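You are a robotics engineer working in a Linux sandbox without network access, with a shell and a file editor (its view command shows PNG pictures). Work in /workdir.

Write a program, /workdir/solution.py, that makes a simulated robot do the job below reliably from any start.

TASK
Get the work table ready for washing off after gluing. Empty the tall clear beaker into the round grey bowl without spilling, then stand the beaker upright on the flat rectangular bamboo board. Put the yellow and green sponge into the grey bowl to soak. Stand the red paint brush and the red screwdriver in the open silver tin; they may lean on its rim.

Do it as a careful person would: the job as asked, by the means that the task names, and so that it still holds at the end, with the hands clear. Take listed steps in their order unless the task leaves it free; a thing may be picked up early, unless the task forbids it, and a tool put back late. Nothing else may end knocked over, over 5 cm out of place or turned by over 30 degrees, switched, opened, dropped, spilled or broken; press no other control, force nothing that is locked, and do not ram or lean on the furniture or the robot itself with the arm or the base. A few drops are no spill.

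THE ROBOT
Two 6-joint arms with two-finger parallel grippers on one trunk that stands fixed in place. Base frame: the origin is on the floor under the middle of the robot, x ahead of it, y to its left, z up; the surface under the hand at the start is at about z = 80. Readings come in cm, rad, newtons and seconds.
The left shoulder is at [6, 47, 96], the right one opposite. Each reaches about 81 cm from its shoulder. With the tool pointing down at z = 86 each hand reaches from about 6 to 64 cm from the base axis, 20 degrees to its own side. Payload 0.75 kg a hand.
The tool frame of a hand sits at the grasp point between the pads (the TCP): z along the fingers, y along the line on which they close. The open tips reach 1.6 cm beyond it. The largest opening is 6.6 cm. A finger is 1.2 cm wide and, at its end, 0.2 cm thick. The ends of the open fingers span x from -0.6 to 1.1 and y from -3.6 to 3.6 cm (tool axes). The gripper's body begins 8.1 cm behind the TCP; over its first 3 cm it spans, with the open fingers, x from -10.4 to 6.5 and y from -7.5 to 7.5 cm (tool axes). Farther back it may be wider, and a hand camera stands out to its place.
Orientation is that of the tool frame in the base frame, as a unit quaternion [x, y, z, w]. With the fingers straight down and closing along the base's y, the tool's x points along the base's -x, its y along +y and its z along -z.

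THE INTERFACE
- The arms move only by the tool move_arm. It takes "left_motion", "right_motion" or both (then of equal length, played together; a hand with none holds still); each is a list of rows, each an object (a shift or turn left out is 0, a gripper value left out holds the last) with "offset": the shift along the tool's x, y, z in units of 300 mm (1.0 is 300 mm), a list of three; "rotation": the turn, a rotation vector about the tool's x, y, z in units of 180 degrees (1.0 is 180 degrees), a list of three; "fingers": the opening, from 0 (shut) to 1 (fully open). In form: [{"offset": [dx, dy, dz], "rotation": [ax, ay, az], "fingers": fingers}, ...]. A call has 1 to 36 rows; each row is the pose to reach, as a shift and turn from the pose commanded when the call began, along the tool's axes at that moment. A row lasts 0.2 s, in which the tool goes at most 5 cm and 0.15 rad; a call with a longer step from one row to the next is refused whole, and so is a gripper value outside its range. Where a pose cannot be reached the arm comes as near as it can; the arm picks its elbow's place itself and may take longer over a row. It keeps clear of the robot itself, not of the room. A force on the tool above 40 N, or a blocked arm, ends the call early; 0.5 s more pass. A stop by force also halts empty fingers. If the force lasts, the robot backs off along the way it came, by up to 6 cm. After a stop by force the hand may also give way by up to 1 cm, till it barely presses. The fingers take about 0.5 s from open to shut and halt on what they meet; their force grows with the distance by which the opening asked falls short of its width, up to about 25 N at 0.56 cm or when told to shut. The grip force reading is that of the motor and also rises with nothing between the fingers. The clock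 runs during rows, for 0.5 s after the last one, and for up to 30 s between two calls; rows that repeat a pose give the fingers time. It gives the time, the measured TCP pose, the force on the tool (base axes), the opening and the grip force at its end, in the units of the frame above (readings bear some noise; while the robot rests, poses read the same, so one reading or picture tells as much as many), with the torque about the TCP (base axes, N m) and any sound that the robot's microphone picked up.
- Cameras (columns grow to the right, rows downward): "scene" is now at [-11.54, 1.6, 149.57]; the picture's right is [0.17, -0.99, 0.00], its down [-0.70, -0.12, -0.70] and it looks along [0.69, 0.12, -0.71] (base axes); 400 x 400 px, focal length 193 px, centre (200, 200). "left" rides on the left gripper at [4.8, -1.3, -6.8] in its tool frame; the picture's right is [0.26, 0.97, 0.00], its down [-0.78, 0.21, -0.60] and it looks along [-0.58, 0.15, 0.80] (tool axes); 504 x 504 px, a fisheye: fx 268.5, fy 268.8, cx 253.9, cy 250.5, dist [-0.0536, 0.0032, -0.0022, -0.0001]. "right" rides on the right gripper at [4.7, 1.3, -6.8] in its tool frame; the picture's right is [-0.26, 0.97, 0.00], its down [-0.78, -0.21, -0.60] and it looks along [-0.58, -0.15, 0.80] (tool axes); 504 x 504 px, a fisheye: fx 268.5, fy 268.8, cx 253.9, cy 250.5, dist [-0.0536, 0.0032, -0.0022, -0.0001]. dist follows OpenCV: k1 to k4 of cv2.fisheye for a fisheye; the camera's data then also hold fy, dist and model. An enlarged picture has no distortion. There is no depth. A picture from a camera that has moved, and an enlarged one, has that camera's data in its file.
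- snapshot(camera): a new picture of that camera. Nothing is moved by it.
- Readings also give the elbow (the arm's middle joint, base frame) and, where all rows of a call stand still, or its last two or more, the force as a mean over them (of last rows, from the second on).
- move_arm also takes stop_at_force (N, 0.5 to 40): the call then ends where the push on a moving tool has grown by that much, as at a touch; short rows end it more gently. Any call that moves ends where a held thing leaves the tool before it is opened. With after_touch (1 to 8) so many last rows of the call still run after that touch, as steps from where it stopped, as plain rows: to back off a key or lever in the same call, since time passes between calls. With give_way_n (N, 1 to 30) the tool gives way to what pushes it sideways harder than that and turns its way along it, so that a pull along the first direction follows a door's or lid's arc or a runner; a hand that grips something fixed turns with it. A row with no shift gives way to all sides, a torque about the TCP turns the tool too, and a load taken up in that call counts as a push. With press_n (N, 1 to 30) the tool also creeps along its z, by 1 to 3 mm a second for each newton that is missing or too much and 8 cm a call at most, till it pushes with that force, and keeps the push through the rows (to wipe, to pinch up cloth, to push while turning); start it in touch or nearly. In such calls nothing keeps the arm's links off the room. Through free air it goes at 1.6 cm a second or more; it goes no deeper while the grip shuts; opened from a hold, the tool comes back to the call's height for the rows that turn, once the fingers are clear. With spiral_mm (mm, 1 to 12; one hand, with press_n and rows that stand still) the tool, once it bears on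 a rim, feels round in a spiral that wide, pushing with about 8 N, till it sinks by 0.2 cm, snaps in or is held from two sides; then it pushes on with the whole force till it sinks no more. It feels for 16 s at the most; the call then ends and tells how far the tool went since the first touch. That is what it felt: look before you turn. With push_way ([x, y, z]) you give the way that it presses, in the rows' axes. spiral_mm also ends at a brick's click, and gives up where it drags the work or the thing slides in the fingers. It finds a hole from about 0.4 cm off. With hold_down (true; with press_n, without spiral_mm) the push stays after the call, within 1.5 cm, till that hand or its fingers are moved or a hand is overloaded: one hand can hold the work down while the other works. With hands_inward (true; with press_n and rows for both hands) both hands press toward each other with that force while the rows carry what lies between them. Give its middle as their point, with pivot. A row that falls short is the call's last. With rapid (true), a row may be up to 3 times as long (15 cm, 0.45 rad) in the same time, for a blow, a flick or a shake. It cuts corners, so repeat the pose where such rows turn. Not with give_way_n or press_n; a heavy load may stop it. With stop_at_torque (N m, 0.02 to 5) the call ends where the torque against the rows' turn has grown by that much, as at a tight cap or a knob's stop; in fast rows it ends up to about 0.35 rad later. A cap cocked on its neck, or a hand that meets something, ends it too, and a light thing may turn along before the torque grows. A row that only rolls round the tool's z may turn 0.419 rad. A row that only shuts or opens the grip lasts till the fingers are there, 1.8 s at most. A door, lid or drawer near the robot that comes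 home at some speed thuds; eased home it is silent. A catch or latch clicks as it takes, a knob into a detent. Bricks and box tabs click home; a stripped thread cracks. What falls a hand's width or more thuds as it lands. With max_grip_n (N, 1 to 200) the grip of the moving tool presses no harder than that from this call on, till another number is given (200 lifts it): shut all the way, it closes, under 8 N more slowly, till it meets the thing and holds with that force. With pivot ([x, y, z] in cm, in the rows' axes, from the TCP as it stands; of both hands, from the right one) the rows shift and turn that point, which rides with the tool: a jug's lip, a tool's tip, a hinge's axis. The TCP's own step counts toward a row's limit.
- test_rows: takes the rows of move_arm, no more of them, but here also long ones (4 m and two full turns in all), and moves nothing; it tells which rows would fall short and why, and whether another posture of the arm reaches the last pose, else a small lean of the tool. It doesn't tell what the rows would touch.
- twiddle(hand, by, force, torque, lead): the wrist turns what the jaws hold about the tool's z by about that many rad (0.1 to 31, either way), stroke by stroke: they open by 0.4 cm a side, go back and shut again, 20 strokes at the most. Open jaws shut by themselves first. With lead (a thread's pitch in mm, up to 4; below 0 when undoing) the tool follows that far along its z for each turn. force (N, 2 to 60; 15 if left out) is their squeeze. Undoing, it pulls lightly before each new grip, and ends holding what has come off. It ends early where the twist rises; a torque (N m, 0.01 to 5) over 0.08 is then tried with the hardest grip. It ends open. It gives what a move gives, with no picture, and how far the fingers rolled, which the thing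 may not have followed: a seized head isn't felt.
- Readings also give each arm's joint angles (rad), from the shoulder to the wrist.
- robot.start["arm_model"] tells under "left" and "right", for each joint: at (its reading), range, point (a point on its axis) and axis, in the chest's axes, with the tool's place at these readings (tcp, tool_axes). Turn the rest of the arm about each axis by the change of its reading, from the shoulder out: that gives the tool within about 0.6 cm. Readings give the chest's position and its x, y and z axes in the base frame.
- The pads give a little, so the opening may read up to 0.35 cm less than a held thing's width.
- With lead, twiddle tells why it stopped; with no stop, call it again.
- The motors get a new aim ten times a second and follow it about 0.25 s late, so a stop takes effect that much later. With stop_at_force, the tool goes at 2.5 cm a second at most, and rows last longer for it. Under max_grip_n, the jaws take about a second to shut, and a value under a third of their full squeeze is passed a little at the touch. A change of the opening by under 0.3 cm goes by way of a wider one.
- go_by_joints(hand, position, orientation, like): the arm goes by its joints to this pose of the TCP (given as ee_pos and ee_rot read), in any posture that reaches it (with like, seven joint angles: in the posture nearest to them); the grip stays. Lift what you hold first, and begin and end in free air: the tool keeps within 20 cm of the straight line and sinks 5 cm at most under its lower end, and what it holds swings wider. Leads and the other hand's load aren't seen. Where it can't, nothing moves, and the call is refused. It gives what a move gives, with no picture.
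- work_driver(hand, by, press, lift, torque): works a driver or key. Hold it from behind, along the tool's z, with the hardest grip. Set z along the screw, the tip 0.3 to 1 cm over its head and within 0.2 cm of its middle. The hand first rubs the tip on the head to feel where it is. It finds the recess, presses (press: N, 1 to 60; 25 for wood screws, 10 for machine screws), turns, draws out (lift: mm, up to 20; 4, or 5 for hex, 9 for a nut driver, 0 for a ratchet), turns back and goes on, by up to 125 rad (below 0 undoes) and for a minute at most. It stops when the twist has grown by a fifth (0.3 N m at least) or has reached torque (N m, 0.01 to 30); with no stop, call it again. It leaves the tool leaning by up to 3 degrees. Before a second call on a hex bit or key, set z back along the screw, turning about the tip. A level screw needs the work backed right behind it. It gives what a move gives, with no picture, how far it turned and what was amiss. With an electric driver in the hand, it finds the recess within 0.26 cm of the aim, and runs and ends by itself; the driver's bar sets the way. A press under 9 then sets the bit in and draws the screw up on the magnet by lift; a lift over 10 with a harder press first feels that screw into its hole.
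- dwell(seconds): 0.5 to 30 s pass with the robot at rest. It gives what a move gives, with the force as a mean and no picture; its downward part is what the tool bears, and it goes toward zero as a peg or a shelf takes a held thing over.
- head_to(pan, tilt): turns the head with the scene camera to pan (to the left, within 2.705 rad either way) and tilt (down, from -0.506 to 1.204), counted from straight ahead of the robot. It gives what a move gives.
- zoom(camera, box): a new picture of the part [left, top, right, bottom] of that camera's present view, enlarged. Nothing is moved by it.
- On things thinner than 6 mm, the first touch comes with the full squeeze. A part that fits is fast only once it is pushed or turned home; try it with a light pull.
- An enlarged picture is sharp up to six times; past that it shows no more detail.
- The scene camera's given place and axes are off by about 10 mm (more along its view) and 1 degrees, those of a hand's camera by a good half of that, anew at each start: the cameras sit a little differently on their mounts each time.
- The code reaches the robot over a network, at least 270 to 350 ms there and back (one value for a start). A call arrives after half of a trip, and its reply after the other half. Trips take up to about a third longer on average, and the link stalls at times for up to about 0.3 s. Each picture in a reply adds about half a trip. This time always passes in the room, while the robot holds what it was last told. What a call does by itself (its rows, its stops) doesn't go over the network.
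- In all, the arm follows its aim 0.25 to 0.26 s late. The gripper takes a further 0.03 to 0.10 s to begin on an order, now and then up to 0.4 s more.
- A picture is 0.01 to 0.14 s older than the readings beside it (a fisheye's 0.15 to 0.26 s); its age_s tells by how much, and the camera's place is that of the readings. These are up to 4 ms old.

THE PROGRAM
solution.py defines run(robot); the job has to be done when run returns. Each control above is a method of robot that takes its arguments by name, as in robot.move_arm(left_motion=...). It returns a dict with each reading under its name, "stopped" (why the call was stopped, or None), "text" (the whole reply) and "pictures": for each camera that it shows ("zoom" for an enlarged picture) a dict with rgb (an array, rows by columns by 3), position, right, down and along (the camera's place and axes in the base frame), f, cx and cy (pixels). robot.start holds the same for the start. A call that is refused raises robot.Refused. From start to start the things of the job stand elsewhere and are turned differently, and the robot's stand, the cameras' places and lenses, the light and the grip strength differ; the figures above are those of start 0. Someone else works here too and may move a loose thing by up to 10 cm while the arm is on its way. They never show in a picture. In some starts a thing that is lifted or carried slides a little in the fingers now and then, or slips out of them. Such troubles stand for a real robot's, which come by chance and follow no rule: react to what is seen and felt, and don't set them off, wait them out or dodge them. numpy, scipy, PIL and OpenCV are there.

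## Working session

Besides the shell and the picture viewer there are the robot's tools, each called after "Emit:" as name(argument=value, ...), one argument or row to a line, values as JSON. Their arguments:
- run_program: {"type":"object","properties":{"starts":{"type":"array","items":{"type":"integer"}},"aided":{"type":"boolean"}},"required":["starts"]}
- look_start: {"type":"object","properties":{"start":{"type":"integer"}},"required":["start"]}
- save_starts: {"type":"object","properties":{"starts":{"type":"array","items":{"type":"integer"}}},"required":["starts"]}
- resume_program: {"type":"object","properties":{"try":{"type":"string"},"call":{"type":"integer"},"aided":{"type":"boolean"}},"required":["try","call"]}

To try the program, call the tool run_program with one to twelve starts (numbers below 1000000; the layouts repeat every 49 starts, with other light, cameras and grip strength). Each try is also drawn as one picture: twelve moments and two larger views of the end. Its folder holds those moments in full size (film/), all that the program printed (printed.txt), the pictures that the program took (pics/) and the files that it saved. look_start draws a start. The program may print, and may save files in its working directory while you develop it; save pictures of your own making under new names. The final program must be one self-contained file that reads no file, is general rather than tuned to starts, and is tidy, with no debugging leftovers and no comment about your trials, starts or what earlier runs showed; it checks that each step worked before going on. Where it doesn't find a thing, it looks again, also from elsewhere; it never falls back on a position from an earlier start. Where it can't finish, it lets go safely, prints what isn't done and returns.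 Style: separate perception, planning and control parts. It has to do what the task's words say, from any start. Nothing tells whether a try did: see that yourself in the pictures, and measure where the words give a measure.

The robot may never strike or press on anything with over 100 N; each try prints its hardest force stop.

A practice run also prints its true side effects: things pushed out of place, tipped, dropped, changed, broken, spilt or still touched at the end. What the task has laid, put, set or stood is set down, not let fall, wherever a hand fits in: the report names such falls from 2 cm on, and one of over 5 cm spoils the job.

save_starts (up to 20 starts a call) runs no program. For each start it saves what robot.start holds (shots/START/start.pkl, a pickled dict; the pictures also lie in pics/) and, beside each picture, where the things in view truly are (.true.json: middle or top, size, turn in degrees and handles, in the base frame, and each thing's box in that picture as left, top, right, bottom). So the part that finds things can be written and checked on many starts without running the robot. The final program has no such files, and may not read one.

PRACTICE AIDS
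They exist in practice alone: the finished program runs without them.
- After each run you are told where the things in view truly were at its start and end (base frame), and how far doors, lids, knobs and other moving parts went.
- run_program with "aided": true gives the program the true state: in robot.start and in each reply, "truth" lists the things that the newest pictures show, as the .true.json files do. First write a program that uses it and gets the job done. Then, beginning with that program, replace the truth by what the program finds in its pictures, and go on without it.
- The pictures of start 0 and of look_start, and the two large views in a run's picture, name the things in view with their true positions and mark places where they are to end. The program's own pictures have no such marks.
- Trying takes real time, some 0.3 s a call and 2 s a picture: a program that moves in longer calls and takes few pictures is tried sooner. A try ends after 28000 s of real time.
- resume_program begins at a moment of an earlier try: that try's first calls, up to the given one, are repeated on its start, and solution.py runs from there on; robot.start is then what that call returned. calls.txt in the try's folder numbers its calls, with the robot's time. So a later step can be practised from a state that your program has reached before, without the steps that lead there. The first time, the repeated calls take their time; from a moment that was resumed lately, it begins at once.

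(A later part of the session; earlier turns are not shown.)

```bash
cd /workdir && cat src/a_geometry.py src/b_models.py src/c_camera.py
```

```text
"""Clear the gluing table: empty the beaker, soak the sponge, stand the two tools in the tin.

Lengths are in cm, angles in rad, places in the robot's base frame.
Parts: geometry and models, perception, planning, control, and the job itself.
"""
import time
from dataclasses import dataclass, field, replace
from itertools import combinations, product

import cv2
import numpy as np
from scipy.optimize import least_squares
from scipy.spatial.transform import Rotation

# ======================================================================================
# Geometry and models
# ======================================================================================

TABLE = 80.0
DEG = np.pi / 180
UP = np.array([0.0, 0.0, 1.0])


class Trouble(Exception):
    """A step did not go as planned; the message tells what was seen or felt."""


def unit(v):
    v = np.asarray(v, float)
    return v / (np.linalg.norm(v, axis=-1, keepdims=True) + 1e-12)


def heading(angle):
    return np.array([np.cos(angle), np.sin(angle), 0.0])


def bearing(v):
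    return float(np.arctan2(v[1], v[0]))


def wrap(angle, period=2 * np.pi):
    return (angle + period / 2) % period - period / 2


def at_height(point, z):
    return np.array([point[0], point[1], z], float)


def rot_x(a):
    c, s = np.cos(a), np.sin(a)
    return np.array([[1, 0, 0], [0, c, -s], [0, s, c]])


def rot_y(a):
    c, s = np.cos(a), np.sin(a)
    return np.array([[c, 0, s], [0, 1, 0], [-s, 0, c]])


def rot_z(a):
    c, s = np.cos(a), np.sin(a)
    return np.array([[c, -s, 0], [s, c, 0], [0, 0, 1]])


def tipped(toward, angle):
    """The turn that tips an upright thing's top by an angle toward a compass direction."""
    return rot_z(toward) @ rot_y(angle) @ rot_z(-toward)


def turn_of(vector):
    return cv2.Rodrigues(np.asarray(vector, float))[0]


def vector_of(turn):
    return cv2.Rodrigues(np.ascontiguousarray(turn))[0].ravel()


def drum(low, low_radius, high, high_radius):
    """Corners of an upright cone section."""
    spokes = np.array([heading(a) for a in np.arange(0, 360, 15) * DEG])
    return np.vstack([spokes * r + UP * z for z, r in
                      zip(np.linspace(low, high, 4), np.linspace(low_radius, high_radius, 4))])


def slab(length, width, low, high, bevel):
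    """Corners of a flat block with cut corners."""
    x, y = length / 2, width / 2
    quarter = [(x, 0), (x, y - bevel), (x - bevel, y), (x / 2, y), (0, y)]
    return np.array([(i * u, j * v, z) for (u, v), i, j, z in product(quarter, (-1, 1), (-1, 1), (low, high))])


def shank(colour, *sections):
    """Convex pieces of a long part, from its sections (place along it, half width, half height)."""
    angles = np.arange(22.5, 360, 45) * DEG
    rings = [np.column_stack([np.full(8, x), 1.08 * w * np.cos(angles), 1.08 * h * np.sin(angles)])
             for x, w, h in sections]
    return [(colour, np.vstack(pair)) for pair in zip(rings, rings[1:])]


@dataclass
class Model:
    """A kind of thing about its middle: size, convex parts by colour, and the ways it can lie."""
    size: tuple
    parts: list
    period: float = 0.0             # the turn after which it looks the same; 0 if it is round
    foot_radius: float = 0.0        # of open vessels only
    rolls: tuple = (0.0,)
    least_match: float = 0.6


BEAKER, BOWL, BOARD, SPONGE = "beaker", "bowl", "board", "sponge"
BRUSH, DRIVER, TIN = "paint brush", "screwdriver", "tin"
HOLDER = {BEAKER: BOARD, SPONGE: BOWL, BRUSH: TIN, DRIVER: TIN}

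MODELS = {
    BOWL: Model((14.4, 14.4, 6.0), [("slate", drum(-3, 6.3, 3, 7.15))], foot_radius=6.1),
    BOARD: Model((20.0, 14.0, 1.9), [("bamboo", slab(20, 14, -0.6, 0.95, 0.1))], np.pi),
    TIN: Model((7.3, 7.3, 8.5), [("dark", drum(4.25, 3.5, 4.25, 3.5)), ("steel", drum(-4.25, 3.6, 4.1, 3.6))],
               foot_radius=3.6, least_match=0.76),
    SPONGE: Model((9.0, 6.0, 3.2), [("green", slab(9, 6, 0.9, 1.6, 0.5)), ("yellow", slab(9, 6, -1.6, 0.9, 0.5))],
                  np.pi, rolls=(0.0, np.pi, np.pi / 2, -np.pi / 2)),
    BRUSH: Model((16.5, 3.8, 1.2),
                 shank("red", (-8.25, 0.35, 0.3), (-7.6, 0.8, 0.45), (-6.4, 1.0, 0.5), (-2.6, 0.55, 0.4),
                       (-1.4, 0.8, 0.45), (1.25, 1.7, 0.55))
                 + shank(None, (1.3, 1.85, 0.6), (3.9, 1.85, 0.6))
                 + shank("dark", (4.0, 1.85, 0.5), (6.1, 1.9, 0.45), (8.2, 1.9, 0.3)), 2 * np.pi),
    DRIVER: Model((13.5, 2.3, 2.2),
                  shank("pink", (-6.75, 0.8, 0.8), (-6.2, 1.1, 1.1), (-1.2, 1.12, 1.12), (1.25, 0.9, 0.9))
                  + shank("thin", (1.5, 0.35, 0.35), (4.1, 0.27, 0.27), (6.7, 0.25, 0.25)), 2 * np.pi),
    BEAKER: Model((9.0, 9.0, 12.0), [("water", drum(-4.9, 3.7, -3.15, 3.8)), (None, drum(-6, 3.75, 6, 4.5))],
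                  foot_radius=3.75),
}


@dataclass
class Thing:
    """A thing with its pose, in the base frame or, while it is held, in the hand's."""
    name: str
    middle: np.ndarray
    axes: np.ndarray

    @classmethod
    def lying(cls, name, place, yaw=0.0, roll=0.0, on=TABLE):
        axes = rot_z(yaw) @ rot_x(roll)
        return cls(name, at_height(place, on + np.abs(axes[2]) @ MODELS[name].size / 2), axes)

    @property
    def model(self):
        return MODELS[self.name]

    @property
    def half(self):
        return np.array(self.model.size) / 2

    @property
    def top(self):
        return self.middle[2] + np.abs(self.axes[2]) @ self.half

    @property
    def yaw(self):
        return bearing(self.axes[:, 0])

    def place(self, points):
        return self.middle + np.asarray(points) @ self.axes.T

    def skin(self):
        return self.place(np.vstack([corners for _, corners in self.model.parts]))

    def nudged(self, shift=(0, 0, 0), turn=(0, 0, 0)):
        return Thing(self.name, self.middle + shift, turn_of(turn) @ self.axes)

    def in_hand(self, tcp, axes):
        return Thing(self.name, axes.T @ (self.middle - tcp), axes.T @ self.axes)

    def in_room(self, tcp, axes):
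        return Thing(self.name, tcp + axes @ self.middle, axes @ self.axes)

    def apart_from(self, other):
        """How far its farthest point lies from where it does in another pose on the table."""
        turn = abs(wrap(self.yaw - other.yaw, self.model.period)) if self.model.period else 0.0
        return np.linalg.norm(self.middle - other.middle) + turn * self.half[0]

    def distance(self, points):
        """Distance of points from a vessel's wall, or from the box round any other thing."""
        local, half = (points - self.middle) @ self.axes, self.half
        if self.model.foot_radius:
            foot = np.array([self.model.foot_radius, -half[2]])
            wall = half[1:] - foot
            section = np.stack([np.hypot(local[..., 0], local[..., 1]), local[..., 2]], -1) - foot
            along = np.clip(section @ wall / (wall @ wall), 0, 1)
            return np.linalg.norm(section - along[..., None] * wall, axis=-1)
        beyond = np.abs(local) - half
        return np.linalg.norm(np.maximum(beyond, 0), axis=-1) + np.minimum(beyond.max(-1), 0)


class ArmModel:
    """Kinematics and bulk of one arm; `q` are its six joint angles."""
    UPPER, FORE, HAND, BEND = 30.594, 30.0, 19.98, 0.1974
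    EASY, REACH = 55.0, 59.0        # spans from shoulder to wrist; beyond EASY, friction reads as a high force
    OPEN, TIP = 6.6, 1.6
    LIMITS = np.array([[-1.9, 1.9], [-1.6, 1.2], [0.3, 3.0], [-1.5, 1.5], [-1.75, 2.15], [-3.0, 3.0]])
    FINGERS = np.array([(i * x, j * y, z, radius) for i, j, (x, y, z, radius) in product((-1, 1), (-1, 1), [
        (0.2, 0.25, 1.1, 0.5), (0.45, 0.4, -0.2, 0.75), (0.9, 0.7, -1.8, 0.95), (1.25, 0.95, -3.5, 1.25),
        (1.6, 1.15, -5.3, 1.5), (0.9, 1.15, -7.2, 1.6)])])
    BODY = np.array([(x, y, -9.6, 2.0) for x, y in product((-1.6, 1.6), (-6, -3, 0, 3, 6))]
                    + [(5.2, -1.5, -7.6, 1.9), (-5.5, 0, -12, 3), (-9.2, 0, -12.2, 3.2), (0, 0, -14, 4.2)])

    def __init__(self, side):
        self.side = side
        self.mirror = 1 if side == "left" else -1
        self.shoulder = np.array([6.0, 47.0 * self.mirror, 96.0])
        self.signs = np.array([-self.mirror, 1, 1, -self.mirror, 1, -self.mirror])

    def chain(self, q):
        """Elbow, wrist, TCP and the tool's axes."""
        q = q * self.signs
        swing = rot_z(q[0])
        forearm = swing @ rot_y(q[1] + q[2])
        axes = forearm @ rot_z(q[3]) @ rot_y(q[4]) @ rot_z(q[5])
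        elbow = self.shoulder + self.UPPER * swing @ rot_y(q[1] + self.BEND)[:, 2]
        wrist = elbow + self.FORE * forearm[:, 2]
        return elbow, wrist, wrist + self.HAND * axes[:, 2], axes

    def pose(self, q):
        return self.chain(q)[2:]

    def joints(self, tcp, axes):
        """The elbow-up posture with an unflipped wrist for a pose, or None."""
        wrist = tcp - self.HAND * axes[:, 2] - self.shoulder
        span = np.linalg.norm(wrist)
        if not 15 < span < self.REACH + 0.6:
            return None
        swing, slope = bearing(wrist), np.arccos(wrist[2] / span)
        upper = slope - np.arccos((self.UPPER ** 2 + span ** 2 - self.FORE ** 2) / (2 * self.UPPER * span))
        fore = slope + np.arccos((self.FORE ** 2 + span ** 2 - self.UPPER ** 2) / (2 * self.FORE * span))
        rest = (rot_z(swing) @ rot_y(fore)).T @ axes
        twist = wrap(bearing(rest[:, 2]), np.pi) if abs(rest[1, 2]) > 1e-7 else 0.0
        rest = rot_z(-twist) @ rest
        q = self.signs * [swing, upper - self.BEND, fore - upper + self.BEND, twist,
                          np.arctan2(rest[0, 2], rest[2, 2]), np.arctan2(rest[1, 0], rest[1, 1])]
        return q if ((q > self.LIMITS[:, 0]) & (q < self.LIMITS[:, 1])).all() else None

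    def span(self, tcp, axes):
        return np.linalg.norm(tcp - self.HAND * axes[:, 2] - self.shoulder)

    def drawn_in(self, tcp, axes, span=0.0):
        """The TCP, moved level toward the shoulder till the arm's span is this one or an easy one."""
        wrist = tcp - self.HAND * axes[:, 2] - self.shoulder
        level, span = at_height(wrist, 0), np.clip(span, self.EASY, self.REACH + 0.5)
        return tcp - max(np.linalg.norm(level) - np.sqrt(max(span ** 2 - wrist[2] ** 2, 0)), 0) * unit(level)

    def shifted(self, tcp, axes, offset, turn):
        """A pose moved, swinging along with the arm, and turned about the fingertips."""
        swung = rot_z(bearing(tcp + offset - self.shoulder) - bearing(tcp - self.shoulder)) @ axes
        turned = turn_of(turn) @ swung
        return tcp + offset + self.TIP * (swung - turned)[:, 2], turned

    def in_plane(self, tcp, pitch=0.0, roll=0.0):
        """Tool axes with the fingers in the arm's plane, raised outward by `pitch` from straight down."""
        return rot_z(bearing(tcp - self.shoulder)) @ rot_y(np.pi - pitch) @ rot_z(roll)

    def balls(self, q, width):
        """Middles and radii of balls that cover the arm, those of the fingers first."""
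        elbow, wrist, tcp, axes = self.chain(q)
        hand = np.vstack([self.FINGERS, self.BODY * [1, self.mirror, 1, 1]])
        hand[:len(self.FINGERS), 1] += np.sign(self.FINGERS[:, 1]) * width / 2
        links = np.vstack([np.linspace(wrist, elbow, 9), np.linspace(elbow, self.shoulder, 9)[1:5]])
        return (np.vstack([tcp + hand[:, :3] @ axes.T, links]),
                np.concatenate([hand[:, 3], np.full(len(links), 4.2)]))


# ======================================================================================
# Perception: cameras
# ======================================================================================

class Camera:
    """A picture with its camera; `fix` is a correction (shift, turn) in the camera's own axes."""

    def __init__(self, picture, fix=None):
        self.picture = picture
        self.rgb = picture["rgb"]
        self.eye = np.array(picture["position"], float)
        axes = np.column_stack([picture["right"], picture["down"], picture["along"]])
        self.axes = turn_of(vector_of(axes))
        if fix is not None:
            self.eye = self.eye + self.axes @ fix[:3]
            self.axes = self.axes @ turn_of(fix[3:])
        self.focal = np.array([picture["f"], picture.get("fy", picture["f"])])
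        self.centre = np.array([picture["cx"], picture["cy"]]) - 0.5
        self.fisheye = picture.get("dist")

    def project(self, points):
        local = (np.asarray(points, float) - self.eye) @ self.axes
        if self.fisheye is None:
            return local[..., :2] / np.maximum(local[..., 2:], 1e-3) * self.focal + self.centre
        radius = np.linalg.norm(local[..., :2], axis=-1, keepdims=True) + 1e-9
        angle = np.arctan2(radius, local[..., 2:])
        bent = angle * np.polyval([*self.fisheye[::-1], 1.0], angle ** 2)
        return local[..., :2] / radius * bent * self.focal + self.centre

    def shows(self, pixels, margin=0.0):
        last = np.array(self.rgb.shape[1::-1]) - 1
        return ((pixels >= margin) & (pixels <= last - margin)).all(-1)

    def across(self, points, tangents):
        """Pixels of an outline, and its directions along and across in the picture."""
        pixels = self.project(points)
        along = unit(self.project(points + 0.01 * tangents) - pixels)
        return pixels, along, along[:, ::-1] * [1, -1]


def sample(image, pixels):
    pixels = np.asarray(pixels, np.float32)
    if pixels.ndim == 2:
        return sample(image, pixels[None])[0]
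    return cv2.remap(image, pixels[..., 0], pixels[..., 1], cv2.INTER_LINEAR)


def blurred(image, sigma):
    return cv2.GaussianBlur(np.asarray(image, np.float32), (0, 0), sigma)


def ramp(value, low, high):
    return np.clip((value - low) / (high - low), 0, 1)


def paint(canvas, pixels, value):
    hull = cv2.convexHull(np.round(np.clip(pixels, -4000, 4000) * 16).astype(np.int32))
    cv2.fillConvexPoly(canvas, hull, value, cv2.LINE_8, 4)


def line_outline(*ends, count=12):
    """Points and tangents along straight edges, each given by its two ends."""
    steps = np.linspace(0.08, 0.92, count)[:, None]
    ends = np.array(ends, float)
    return (np.vstack([a + (b - a) * steps for a, b in ends]),
            np.repeat(unit(ends[:, 1] - ends[:, 0]), count, axis=0))


def circle_outline(middle, radius, count=60):
    spokes = np.array([heading(a) for a in np.arange(count) * 2 * np.pi / count])
    return middle + radius * spokes, np.cross(UP, spokes)


def find_edges(camera, image, outline, reach):
    """Look across an outline for the strongest edge within `reach` pixels.

    In a one-channel image only rising edges count. Gives pixels, normals and strengths.
    """
    pixels, along, normal = camera.across(*outline)
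    steps = np.arange(-reach - 1, reach + 1.01, 0.5)
    lines = pixels[:, None] + steps[None, :, None] * normal[:, None]
    profile = sum(sample(image, lines + k * along[:, None]) for k in (-3, -1, 1, 3)) / 4
    slope = profile[:, 2:] - profile[:, :-2]
    if slope.ndim == 3:
        slope = np.linalg.norm(slope, axis=2)
    steps = steps[1:-1]
    best = np.argmax((slope * np.exp(-0.5 * (steps / reach) ** 2))[:, 1:-1], axis=1) + 1
    before, peak, after = (slope[np.arange(len(best)), best + k] for k in (-1, 0, 1))
    bend = np.minimum(before - 2 * peak + after, -1e-9)
    shift = steps[best] + 0.5 * np.clip(0.5 * (before - after) / bend, -1, 1)
    return pixels + shift[:, None] * normal, normal, peak * camera.shows(pixels, reach + 4)


def mount_outline(side):
    """Edges of the robot's own deck and shoulder plate, dark to bright across each."""
    plate, deck, cable_box = 84.43, 83.3, 88.96
    corners = [(16.24, 42.79, plate), (10.21, 36.76, plate), (1.79, 36.76, plate),
               (-2.95, 41.5, plate), (-11, 41.5, plate)]
    points, tangents = line_outline(*zip(corners[1:], corners),
                                    ((17.855, 44, deck), (17.855, 28, deck)),
                                    ((-11, 42.88, cable_box), (-2, 42.88, cable_box)))
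    return (points, tangents) if side == "left" else (points * [1, -1, 1], tangents * [-1, 1, -1])


def calibrate_head(pictures):
    """The head camera's mounting error, from a picture of each of the robot's shoulder plates."""
    spread = np.array([1, 1, 2, 0.02, 0.02, 0.02])
    views = [(picture, mount_outline(side)) for side, picture in pictures.items()]

    def best_shift(picture, outline):
        down, right = np.gradient(blurred(np.log(picture["rgb"].mean(2) + 10), 2))
        pixels, _, normal = Camera(picture).across(*outline)
        tries = pixels + np.array(list(product(range(-80, 81, 2), repeat=2)))[:, None]
        rise = sample(right, tries) * normal[:, 0] + sample(down, tries) * normal[:, 1]
        return tries[np.clip(rise, -0.005, 0.025).mean(1).argmax()]

    def rough_misfit(fix):
        return np.concatenate([(Camera(picture, fix).project(outline[0]) - pixels).mean(0) / 2
                               for (picture, outline), pixels in zip(views, shifted)] + [fix / spread])

    def misfit(fix):
        gaps = [((Camera(picture, fix).project(outline[0]) - pixels) * normal).sum(1)[strength > 1]
                for (picture, outline), (pixels, normal, strength) in zip(views, edges)]
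        return np.concatenate(gaps + [0.2 * fix / spread])

    shifted = [best_shift(*view) for view in views]
    fix = least_squares(rough_misfit, np.zeros(6), x_scale=spread).x
    for reach in (8, 4, 2):
        edges = [find_edges(Camera(picture, fix), blurred(picture["rgb"].mean(2), 0.8), outline, reach)
                 for picture, outline in views]
        fix = least_squares(misfit, fix, x_scale=spread, loss="cauchy", f_scale=reach / 4).x
    if np.sum(np.abs(misfit(fix)) < 0.6) < 80:
        raise Trouble("the head camera does not show the robot's shoulder plates clearly")
    return fix


def calibrate_hand(pictures, tcp, axes):
    """A hand camera's mounting error, and the pixels its open fingers cover.

    The fingers are what stays dark in pictures from several places; the last one is from the given pose.
    """
    light = np.max([blurred(p["rgb"].max(2) / np.percentile(p["rgb"], 95), 0.7) for p in pictures], axis=0)
    dark = ramp(light, 0.7, 0.3).astype(np.float32)
    camera, half, reach = Camera(pictures[-1]), 16, 55
    tips, seen = [], []
    for side in (-1, 1):
        wedge = tcp + (np.array([[0.6, 3.3, 1.6], [-0.6, 3.3, 1.6], [1.3, 4.0, -0.5]]) * [1, side, 1]) @ axes.T
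        pixels = camera.project(wedge)
        template = np.zeros((2 * half + 1,) * 2, np.float32)
        paint(template, 2 * (pixels - pixels[0]) + half, 1)
        patch = cv2.getRectSubPix(dark, (2 * (half + reach) + 1,) * 2, pixels[0].tolist())
        misfit, _, best, _ = cv2.minMaxLoc(cv2.matchTemplate(patch, template, cv2.TM_SQDIFF))
        if misfit > 0.05 * template.size:
            return None
        tips.append(wedge[0])
        seen.append(pixels[0] + best - reach)
    spread = np.array([0.5, 0.5, 0.8, 0.01, 0.01, 0.01])
    fit = least_squares(lambda fix: np.append(Camera(pictures[-1], fix).project(tips) - seen, fix / spread),
                        np.zeros(6), x_scale=spread)
    return (fit.x, cv2.dilate(dark, np.ones((5, 5), np.uint8)) > 0.6) if fit.cost < 14 else None
```

```bash
cd /workdir && cat src/d_find.py src/e_scene.py src/e_z_eyes.py
```

```text
# ======================================================================================
# Perception: things
# ======================================================================================

def colour_cast(images):
    """The colour that the white table has in these pictures, scaled to a mean of 1."""
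    pixels = np.vstack([image[::3, ::3].reshape(-1, 3) for image in images]).astype(float)
    pixels = pixels[pixels.max(1) < 245]
    pixels = pixels[pixels.min(1) > np.percentile(pixels.min(1), 80)]
    return np.median(pixels / pixels.mean(1, keepdims=True), axis=0)


def colour_maps(rgb, cast):
    """For each colour of the models, how well every pixel agrees with it (0 to 1)."""
    image = blurred(rgb / cast, 0.7) + 2
    light = image.mean(2) / np.percentile(image.min(2), 90)
    r, g, b = np.moveaxis(image, 2, 0)
    red, yellow = (r - g) / (r + g), (g - b) / (g + b)
    blue = blurred((b - r) / (b + r), 1.0)
    cyan = blurred(0.35 * yellow - red, 1.0) * ramp(np.hypot(red, yellow), 0.12, 0.09)
    plain = ramp(np.hypot(red, yellow), 0.16, 0.09)
    reddish = ramp(red, 0.16, 0.28) * ramp(yellow, 0.13, 0.08)
    rosy = ramp(blurred(yellow * reddish, 2) / (blurred(reddish, 2) + 1e-3), -0.005, -0.035)
    disc = cv2.getStructuringElement(cv2.MORPH_ELLIPSE, (11, 11))
    ridge = cv2.morphologyEx(light, cv2.MORPH_CLOSE, disc) - cv2.morphologyEx(light, cv2.MORPH_OPEN, disc)
    maps = {
        "red": reddish * (1 - 0.7 * rosy),
        "pink": reddish * (0.3 + 0.7 * rosy),
        "green": ramp(red, -0.05, -0.11) * ramp(yellow, 0.02, 0.06),
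        "yellow": ramp(yellow, 0.08, 0.14) * ramp(np.abs(red - 0.015), 0.07, 0.045),
        "bamboo": ramp(yellow, 0.07, 0.12) * ramp(np.abs(red - 0.07), 0.09, 0.065) * ramp(light, 0.3, 0.4),
        "slate": ramp(cyan, 0.008, 0.02) * ramp(blue, 0.02, 0.04) * ramp(light, 0.25, 0.35),
        "water": ramp(cyan, 0.011, 0.022) * ramp(light, 0.4, 0.55),
        "dark": ramp(light, 0.48, 0.36) * ramp(np.hypot(red, yellow), 0.22, 0.14),
        "sodden": ramp(light, 0.3, 0.22),
        "robot": ramp(light, 0.6, 0.5) * ramp(np.hypot(red, yellow), 0.2, 0.12),
        "steel": ramp(np.abs(light - 0.58), 0.26, 0.18) * ramp(np.abs(blue + 0.02), 0.07, 0.04) * plain,
        "thin": cv2.dilate(ramp(ridge, 0.1, 0.25) * plain, np.ones((3, 3), np.uint8)),
        "table": ramp(light, 0.55, 0.65) * ramp(np.abs(blue + 0.04), 0.08, 0.06),
        "tint": yellow,
    }
    return {name: values.astype(np.float32) for name, values in maps.items()}


def climb(score, steps, rounds):
    """The changes, one for each step size, that give the best score; by ever shorter strides."""
    best = np.zeros(len(steps))
    straight = np.eye(len(steps))
    slanted = [(a + sign * b) * 0.7 for a, b in combinations(straight, 2) for sign in (1, -1)]
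    directions = straight, np.array(slanted)
    top = score(best)
    for scale in 0.5 ** np.arange(rounds):
        for sweep in range(10):
            before = top
            for stride in directions[sweep % 2] * steps * scale:
                for tried in (best + stride, best - stride):
                    value = score(tried)
                    if value > top:
                        best, top = tried, value
                        break
            if top == before and sweep:
                break
    return best


@dataclass
class Sighting:
    thing: Thing
    match: float                    # how well its outlines and colours agree, where it can be seen
    seen: float                     # the share of it that can be seen

    @property
    def score(self):
        return self.match * self.seen ** 0.3

    @property
    def sure(self):
        return self.seen > 0.35 and self.match > self.thing.model.least_match


class View:
    """One picture, in which things are found by drawing their models and comparing colours."""

    def __init__(self, camera, cast):
        self.camera = camera
        self.colours = colour_maps(camera.rgb, cast)
        self.unblocked = np.ones(camera.rgb.shape[:2], np.uint8)
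        self.counted = self.unblocked

    def pixels_per_cm(self, point):
        ends = self.camera.project([point, point + self.camera.axes[:, 0]])
        return float(np.linalg.norm(ends[1] - ends[0]))

    def block(self, middles, radii):
        """Take what is dark within these balls to be the robot, behind which nothing is seen."""
        robot = np.zeros_like(self.unblocked)
        for middle, radius in zip(middles, radii):
            centre = np.clip(self.camera.project(middle), -4000, 4000).astype(int)
            cv2.circle(robot, centre.tolist(), int(min(radius * self.pixels_per_cm(middle), 400)), 1, -1)
        robot &= self.colours["robot"] > 0.5
        self.unblocked &= 1 - cv2.dilate(robot, np.ones((3, 3), np.uint8))

    def leave_out(self, things=(), wall_of=None):
        """From now on pay no heed to these things' pixels, nor to the near wall of a vessel."""
        covered = np.zeros_like(self.unblocked)
        if wall_of is not None:
            radius, _, rim = wall_of.half
            paint(covered, self.camera.project(wall_of.skin()), 1)
            paint(covered, self.camera.project(wall_of.place(drum(rim, radius, rim, radius))), 0)
        for thing in things:
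            for colour, corners in thing.model.parts:
                if colour or thing.name != BEAKER:
                    paint(covered, self.camera.project(thing.place(corners)), 1)
        self.counted = self.unblocked & (1 - cv2.dilate(covered, np.ones((3, 3), np.uint8)))

    def compare(self, thing):
        parts = [(colour, thing.place(corners)) for colour, corners in thing.model.parts if colour]
        parts.sort(key=lambda part: -np.linalg.norm(part[1].mean(0) - self.camera.eye))
        outlines = [self.camera.project(corners) for _, corners in parts]
        halo = int(np.clip(1.1 * self.pixels_per_cm(thing.middle), 3, 20))
        low = np.floor(np.vstack(outlines).min(0)).astype(int) - halo
        high = np.ceil(np.vstack(outlines).max(0)).astype(int) + halo
        first, last = np.maximum(low, 0), np.minimum(high, self.counted.shape[::-1])
        if (last <= first).any() or (high - low).max() > 800:
            return Sighting(thing, 0.0, 0.0)
        colours = sorted({colour for colour, _ in parts})
        drawing = np.zeros((high - low)[::-1], np.uint8)
        for (colour, _), outline in zip(parts, outlines):
            paint(drawing, outline - low, colours.index(colour) + 1)
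        areas = np.bincount(drawing.ravel(), minlength=len(colours) + 1)
        drawing = drawing[first[1] - low[1]:last[1] - low[1], first[0] - low[0]:last[0] - low[0]]
        window = np.s_[first[1]:last[1], first[0]:last[0]]
        counted, spread = self.counted[window] > 0, np.ones((2 * halo + 1,) * 2, np.uint8)
        totals = np.zeros(3)
        for label, colour in enumerate(colours, 1):
            inside, shown = drawing == label, self.colours[colour][window]
            around = (cv2.dilate(inside.view(np.uint8), spread) > 0) & ~inside & counted
            spill = shown[around].sum() / (np.count_nonzero(around) + 1) if colour not in ("thin", "steel") else 0
            inside &= counted
            totals += (np.array([shown[inside].sum() * (1 - spill), np.count_nonzero(inside), areas[label]])
                       / np.sqrt(areas[label] + 30))
        return Sighting(thing, totals[0] / (totals[1] + 1e-6), totals[1] / (totals[2] + 1e-6))

    def refine(self, thing, rounds=5):
        """The best sighting near a pose, sliding and turning it on the table."""
        def moved(change):
            return thing.nudged(rot_z(thing.yaw) @ at_height(change, 0), UP * change[2:].sum())

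        steps = [0.8, 0.8] + [8 * DEG] * bool(thing.model.period)
        return self.compare(moved(climb(lambda change: self.compare(moved(change)).score, steps, rounds)))

    def search(self, name):
        """The best sighting of a thing anywhere on the table in this picture."""
        model = MODELS[name]
        grid = np.stack(np.meshgrid(np.arange(20.0, 80), np.arange(-70.0, 71), indexing="ij"), -1)
        best = Sighting(None, 0.0, 0.0)
        for roll in model.rolls:
            main = 1 if roll else 0
            colour = model.parts[main][0]
            patch = Thing.lying(name, (0, 0), 0, roll).place(np.vstack([c for k, c in model.parts if k == colour]))
            spot = (patch.min(0) + patch.max(0)) / 2
            pixels = self.camera.project(np.dstack([grid, np.full(grid.shape[:2], spot[2])]))
            shown = sample(blurred(self.colours[colour] * self.counted, 2), pixels)
            size = np.sqrt(np.ptp(patch[:, 0]) * np.ptp(patch[:, 1]))
            blobs = blurred(shown, size / 3) - blurred(shown, size / 1.5)
            peaks = np.argwhere((blobs == cv2.dilate(blobs, np.ones((5, 5), np.uint8))) & (blobs > 0.1))
            for peak in sorted(map(tuple, peaks), key=lambda peak: -blobs[peak])[:4]:
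                yaws = np.arange(0, model.period or 0.1, 15 * DEG)
                tries = [self.compare(Thing.lying(name, grid[peak] - (rot_z(yaw) @ spot)[:2], yaw, roll))
                         for yaw in yaws]
                for half in np.array_split(tries, min(len(tries), 2)):
                    start = max(half, key=lambda sighting: sighting.score)
                    if start.score > 0.25:
                        best = max(best, self.refine(start.thing, 2), key=lambda sighting: sighting.score)
            if best.score > 0.8:
                break
        return self.refine(best.thing) if best.thing else best


class Things(dict):
    def __missing__(self, name):
        raise Trouble(f"the {name} is out of sight")


@dataclass
class Scene:
    """What is known of the table: the things of the job, and where it is bare or cluttered."""
    things: Things = field(default_factory=Things)
    missed: dict = field(default_factory=dict)      # where things were when they were lost from sight
    stowed: set = field(default_factory=set)        # what has been put in or on its holder
    bare: np.ndarray = None
    clutter: np.ndarray = None

    CORNER = np.array([15.0, -75.0])
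    CELLS = np.dstack([*np.mgrid[15:91, -75:76], np.full((76, 151), TABLE)])
    CLUTTER_HEIGHT = 4.0

    def cell(self, points):
        index = np.clip(np.round(points[..., :2] - self.CORNER).astype(int), 0, np.array(self.bare.shape) - 1)
        return index[..., 0], index[..., 1]

    def floor(self, points):
        return TABLE + self.CLUTTER_HEIGHT * self.clutter[self.cell(points)]

    def bare_spots(self):
        return self.CELLS[::3, ::3][self.bare[::3, ::3]]

    def clear_of_others(self, thing):
        return all(other.distance(thing.skin()).min() > 2 for other in self.things.values() if other.name != thing.name)

    def has_room_for(self, thing):
        return self.bare[self.cell(thing.skin())].all() and self.clear_of_others(thing)

    def contents(self, holder):
        return [self.things[name] for name in sorted(self.stowed) if HOLDER[name] == holder]

    def stow(self, thing):
        self.things[thing.name] = thing
        self.stowed.add(thing.name)

    def over_holder(self, thing):
        holder = self.things.get(HOLDER[thing.name])
        return holder is not None and np.linalg.norm((thing.middle - holder.middle)[:2]) < holder.half[1] + 1

    def supposing(self, thing):
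        return replace(self, things={**self.things, thing.name: thing})

    def without(self, things):
        names = [thing.name for thing in things]
        return replace(self, things={name: thing for name, thing in self.things.items() if name not in names})

    def map_table(self, views):
        bare, clutter = np.zeros((2, *self.CELLS.shape[:2]), bool)
        for view in views:
            view.leave_out(self.things.values())
            pixels = view.camera.project(self.CELLS)
            seen, table = sample(view.counted, pixels) > 0, sample(view.colours["table"], pixels) > 0.5
            bare |= seen & table
            clutter |= seen & ~table
        block = np.ones((3, 3), np.uint8)
        self.bare = cv2.erode(cv2.morphologyEx(bare.view(np.uint8), cv2.MORPH_CLOSE, block), block) > 0
        self.clutter = cv2.dilate(cv2.morphologyEx((clutter & ~bare).view(np.uint8), cv2.MORPH_OPEN, block), block) > 0

    def update(self, views, held=()):
        """Find what lies on the table in these views. Gives the names of what has moved or gone."""
        changed = set()
        for name in MODELS:
            if name in self.stowed or any(thing.name == name for thing in held):
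                continue
            for view in views:
                view.leave_out([thing for thing in self.things.values() if thing.name != name] + list(held))
            old = self.things.get(name)
            new = self.follow(old, views) if old else self.find(name, views)
            if new is old:
                continue
            changed.add(name)
            if new is None:
                self.missed[name] = self.things.pop(name)
                continue
            self.things[name] = new
            old = old or self.missed.pop(name, new)
            for rider in self.contents(name):
                self.things[rider.name] = rider.nudged(new.middle - old.middle)
        return changed

    def find(self, name, views):
        """The pose of a thing that the views show clearly, or well enough where it was missed; else None."""
        found = max((view.search(name) for view in views), key=lambda sighting: sighting.score)
        back = (name in self.missed and found.seen > 0.6 and found.match > MODELS[name].least_match - 0.15
                and found.thing.apart_from(self.missed[name]) < 2)
        return found.thing if found.sure or back else None

    @staticmethod
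    def follow(old, views):
        """A thing's pose now: the old one unless the views show that it is elsewhere, or gone (None)."""
        found = max((view.search(old.name) for view in views), key=lambda sighting: sighting.score)
        there = max((view.compare(old) for view in views), key=lambda sighting: sighting.seen)
        gone = there.seen > 0.45 and there.match < old.model.least_match - 0.15
        elsewhere = (found.sure and np.linalg.norm(found.thing.middle - old.middle) < 14
                     and found.thing.apart_from(old) > 0.5 and found.score > there.score + 0.08
                     and (found.match > there.match + 0.08 or there.seen < 0.2))
        if not gone and not elsewhere:
            return old
        return found.thing if found.sure and found.seen > 0.6 else None


class Eyes:
    """Takes the pictures, and turns them into views in which the robot's own arms are masked."""
    TILES = [(49.0, y, TABLE) for y in (45, 15, -15, -45)]

    def __init__(self, robot, arms):
        self.robot = robot
        self.arms = arms
        self.wide = self.fix = self.cast = None
        self.first_pose = {arm.side: (arm.tcp, arm.axes) for arm in arms}
        self.hand_pictures = {arm.side: [robot.start["pictures"][arm.side]] for arm in arms}

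    def turn_head(self, pan, tilt):
        self.robot.head_to(pan=pan, tilt=tilt)
        self.wide = Camera(self.robot.snapshot(camera="scene")["pictures"]["scene"])
        self.fix = calibrate_head({arm.side: self.zoom((2, 40 * arm.model.mirror, 83), 0.33) for arm in self.arms})

    def enlarge(self, camera, whole, pixel, half):
        u, v = np.clip(pixel, half, np.array(whole["rgb"].shape[1::-1]) - half).astype(int).tolist()
        return self.robot.zoom(camera=camera, box=[u - half, v - half, u + half, v + half])["pictures"]["zoom"]

    def zoom(self, point, spread):
        return self.enlarge("scene", self.wide.picture, self.wide.project(point), int(spread * self.wide.focal[0]))

    @staticmethod
    def masked(view, arms):
        for arm in arms:
            middles, radii = arm.model.balls(arm.q, arm.width)
            view.block(middles, 1.25 * radii + 0.7)
        return view

    def head_views(self, points, spread=0.25):
        pictures = [self.zoom(point, spread) for point in points]
        if self.cast is None:
            self.cast = colour_cast([picture["rgb"] for picture in pictures])
        return [self.masked(View(Camera(picture, self.fix), self.cast), self.arms) for picture in pictures]

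    def hand_view(self, arm):
        """The view between a hand's fully open fingers, true to their tips; None if these aren't made out."""
        picture = self.robot.snapshot(camera=arm.side)["pictures"][arm.side]
        self.hand_pictures[arm.side].append(picture)
        found = calibrate_hand(self.hand_pictures[arm.side], arm.tcp, arm.axes)
        if found is None:
            return None
        view = View(Camera(picture, found[0]), colour_cast([picture["rgb"]]))
        view.unblocked[found[1]] = 0
        return view

    def side_views(self, arm, point, landmark):
        """A hand camera's enlarged view of a point, turned true by a known thing in it; none if that isn't seen."""
        mount = self.hand_pictures[arm.side][0]
        tcp, axes = self.first_pose[arm.side]
        pixel = Camera(mount).project(tcp + axes @ arm.axes.T @ (point - arm.tcp))
        picture = self.enlarge(arm.side, mount, pixel, 115)
        view = self.masked(View(Camera(picture), colour_cast([picture["rgb"]])), [arm])

        def sighting(change):
            view.camera = Camera(picture, np.array([0, 0, *change]))
            return view.compare(landmark)

        start = max((np.array([0, x, y, 0]) * DEG for x, y in product(np.arange(-9, 10, 1.5), repeat=2)),
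                    key=lambda change: sighting(change).score)
        best = start + climb(lambda change: sighting(start + change).score, [0.8, DEG, DEG, 3 * DEG], 5)
        if sighting(best).score < 0.6:
            return []
        return [self.masked(view, [other for other in self.arms if other is not arm])]


def sight_near(view, thing, shift, turn):
    """The best sighting of a thing free in space, which is likely within `shift` and `turn` of its pose."""
    spread = np.concatenate([shift, turn])

    def moved(change):
        return thing.nudged(thing.axes @ change[:3], thing.axes @ change[3:])

    def score(change):
        return view.compare(moved(change)).score - 0.004 * np.log1p((change / spread) ** 2).sum()

    return view.compare(moved(climb(score, spread, 5)))


def compare_in(views, thing):
    """One sighting from several views, each counting as far as it shows the thing."""
    sightings = [view.compare(thing) for view in views]
    seen = sum(sighting.seen for sighting in sightings)
    return Sighting(thing, sum(s.match * s.seen for s in sightings) / (seen + 1e-6), seen / len(views))


def sight_held(views, load, tcp, axes):
    """Where a held tool is: the hand is not quite where it reads, and the tool may have slid or swung."""
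    spread = np.array([0.9, 0.9, 0.5, 3 * DEG, 6 * DEG, 4 * DEG])

    def moved(change):
        turn = turn_of(change[3:])
        return Thing(load.name, turn @ load.middle + change[:3], turn @ load.axes).in_room(tcp, axes)

    def score(change):
        return compare_in(views, moved(change)).score - 0.008 * np.log1p((change / spread) ** 2).sum()

    starts = [max((np.array([slide, aside, 0, 0, swing * DEG, 0])
                   for slide, swing in product((-1.2, 0, 1.2), range(-36, 37, 6))), key=score)
              for aside in (-1.5, -0.5, 0.5, 1.5)]
    ends = [start + climb(lambda change: score(start + change), spread, 4) for start in starts]
    return compare_in(views, moved(max(ends, key=score)))


def sight_in_tin(views, name, tin):
    """The best sighting of a tool that stands on the tin's floor and leans out through its opening."""
    def standing(toward, back, aside, out, spin):
        foot = at_height(tin.middle + rot_z(toward) @ np.clip([-back, aside, 0], -3.2, 3.2), TABLE + 0.5)
        way = unit(at_height(tin.middle + heading(toward) * np.clip(out, 0, 3), tin.top) - foot)
        axes = rot_z(bearing(way)) @ rot_y(np.pi / 2 + np.arccos(way[2])) @ rot_x(spin)
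        return compare_in(views, Thing(name, foot + way * MODELS[name].size[0] / 2, axes))

    def refined(start):
        return standing(*start + climb(lambda change: standing(*start + change).score, [0.15, 0.8, 0.8, 0.5, 0.4], 3))

    starts = map(np.array, product(np.arange(0, 360, 15) * DEG, (-1, 1, 3), (0,), (1.2, 2.5), (0, np.pi / 2)))
    starts = sorted(starts, key=lambda start: -standing(*start).score)[:4]
    return max(map(refined, starts), key=lambda sighting: sighting.score)


def share_of_bowl(view, bowl):
    """How much of the bowl's opening shows the sponge's colours."""
    radius, _, rim = bowl.half
    opening = np.zeros_like(view.unblocked)
    paint(opening, view.camera.project(bowl.place(drum(rim, radius, rim, radius))), 1)
    opening &= view.unblocked
    sponge = np.max([view.colours[colour] for colour in ("green", "yellow", "sodden")], axis=0)
    return (sponge * opening).sum() / (np.count_nonzero(opening) + 1)


def paling_by(view, beaker, board):
    """How much paler the board is seen through the empty beaker, if that stands there, than beside it."""
    top, through = np.zeros((2, *view.unblocked.shape), np.uint8)
    paint(top, view.camera.project(board.place(slab(19, 13, 0.95, 0.95, 0.1))), 1)
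    paint(through, view.camera.project(beaker.skin()), 1)
    top &= view.unblocked
    tints = [view.colours["tint"][(top > 0) & (through == inside)] for inside in (1, 0)]
    return 1 - np.median(tints[0]) / np.median(tints[1]) if min(map(len, tints)) > 100 else 0.0
```

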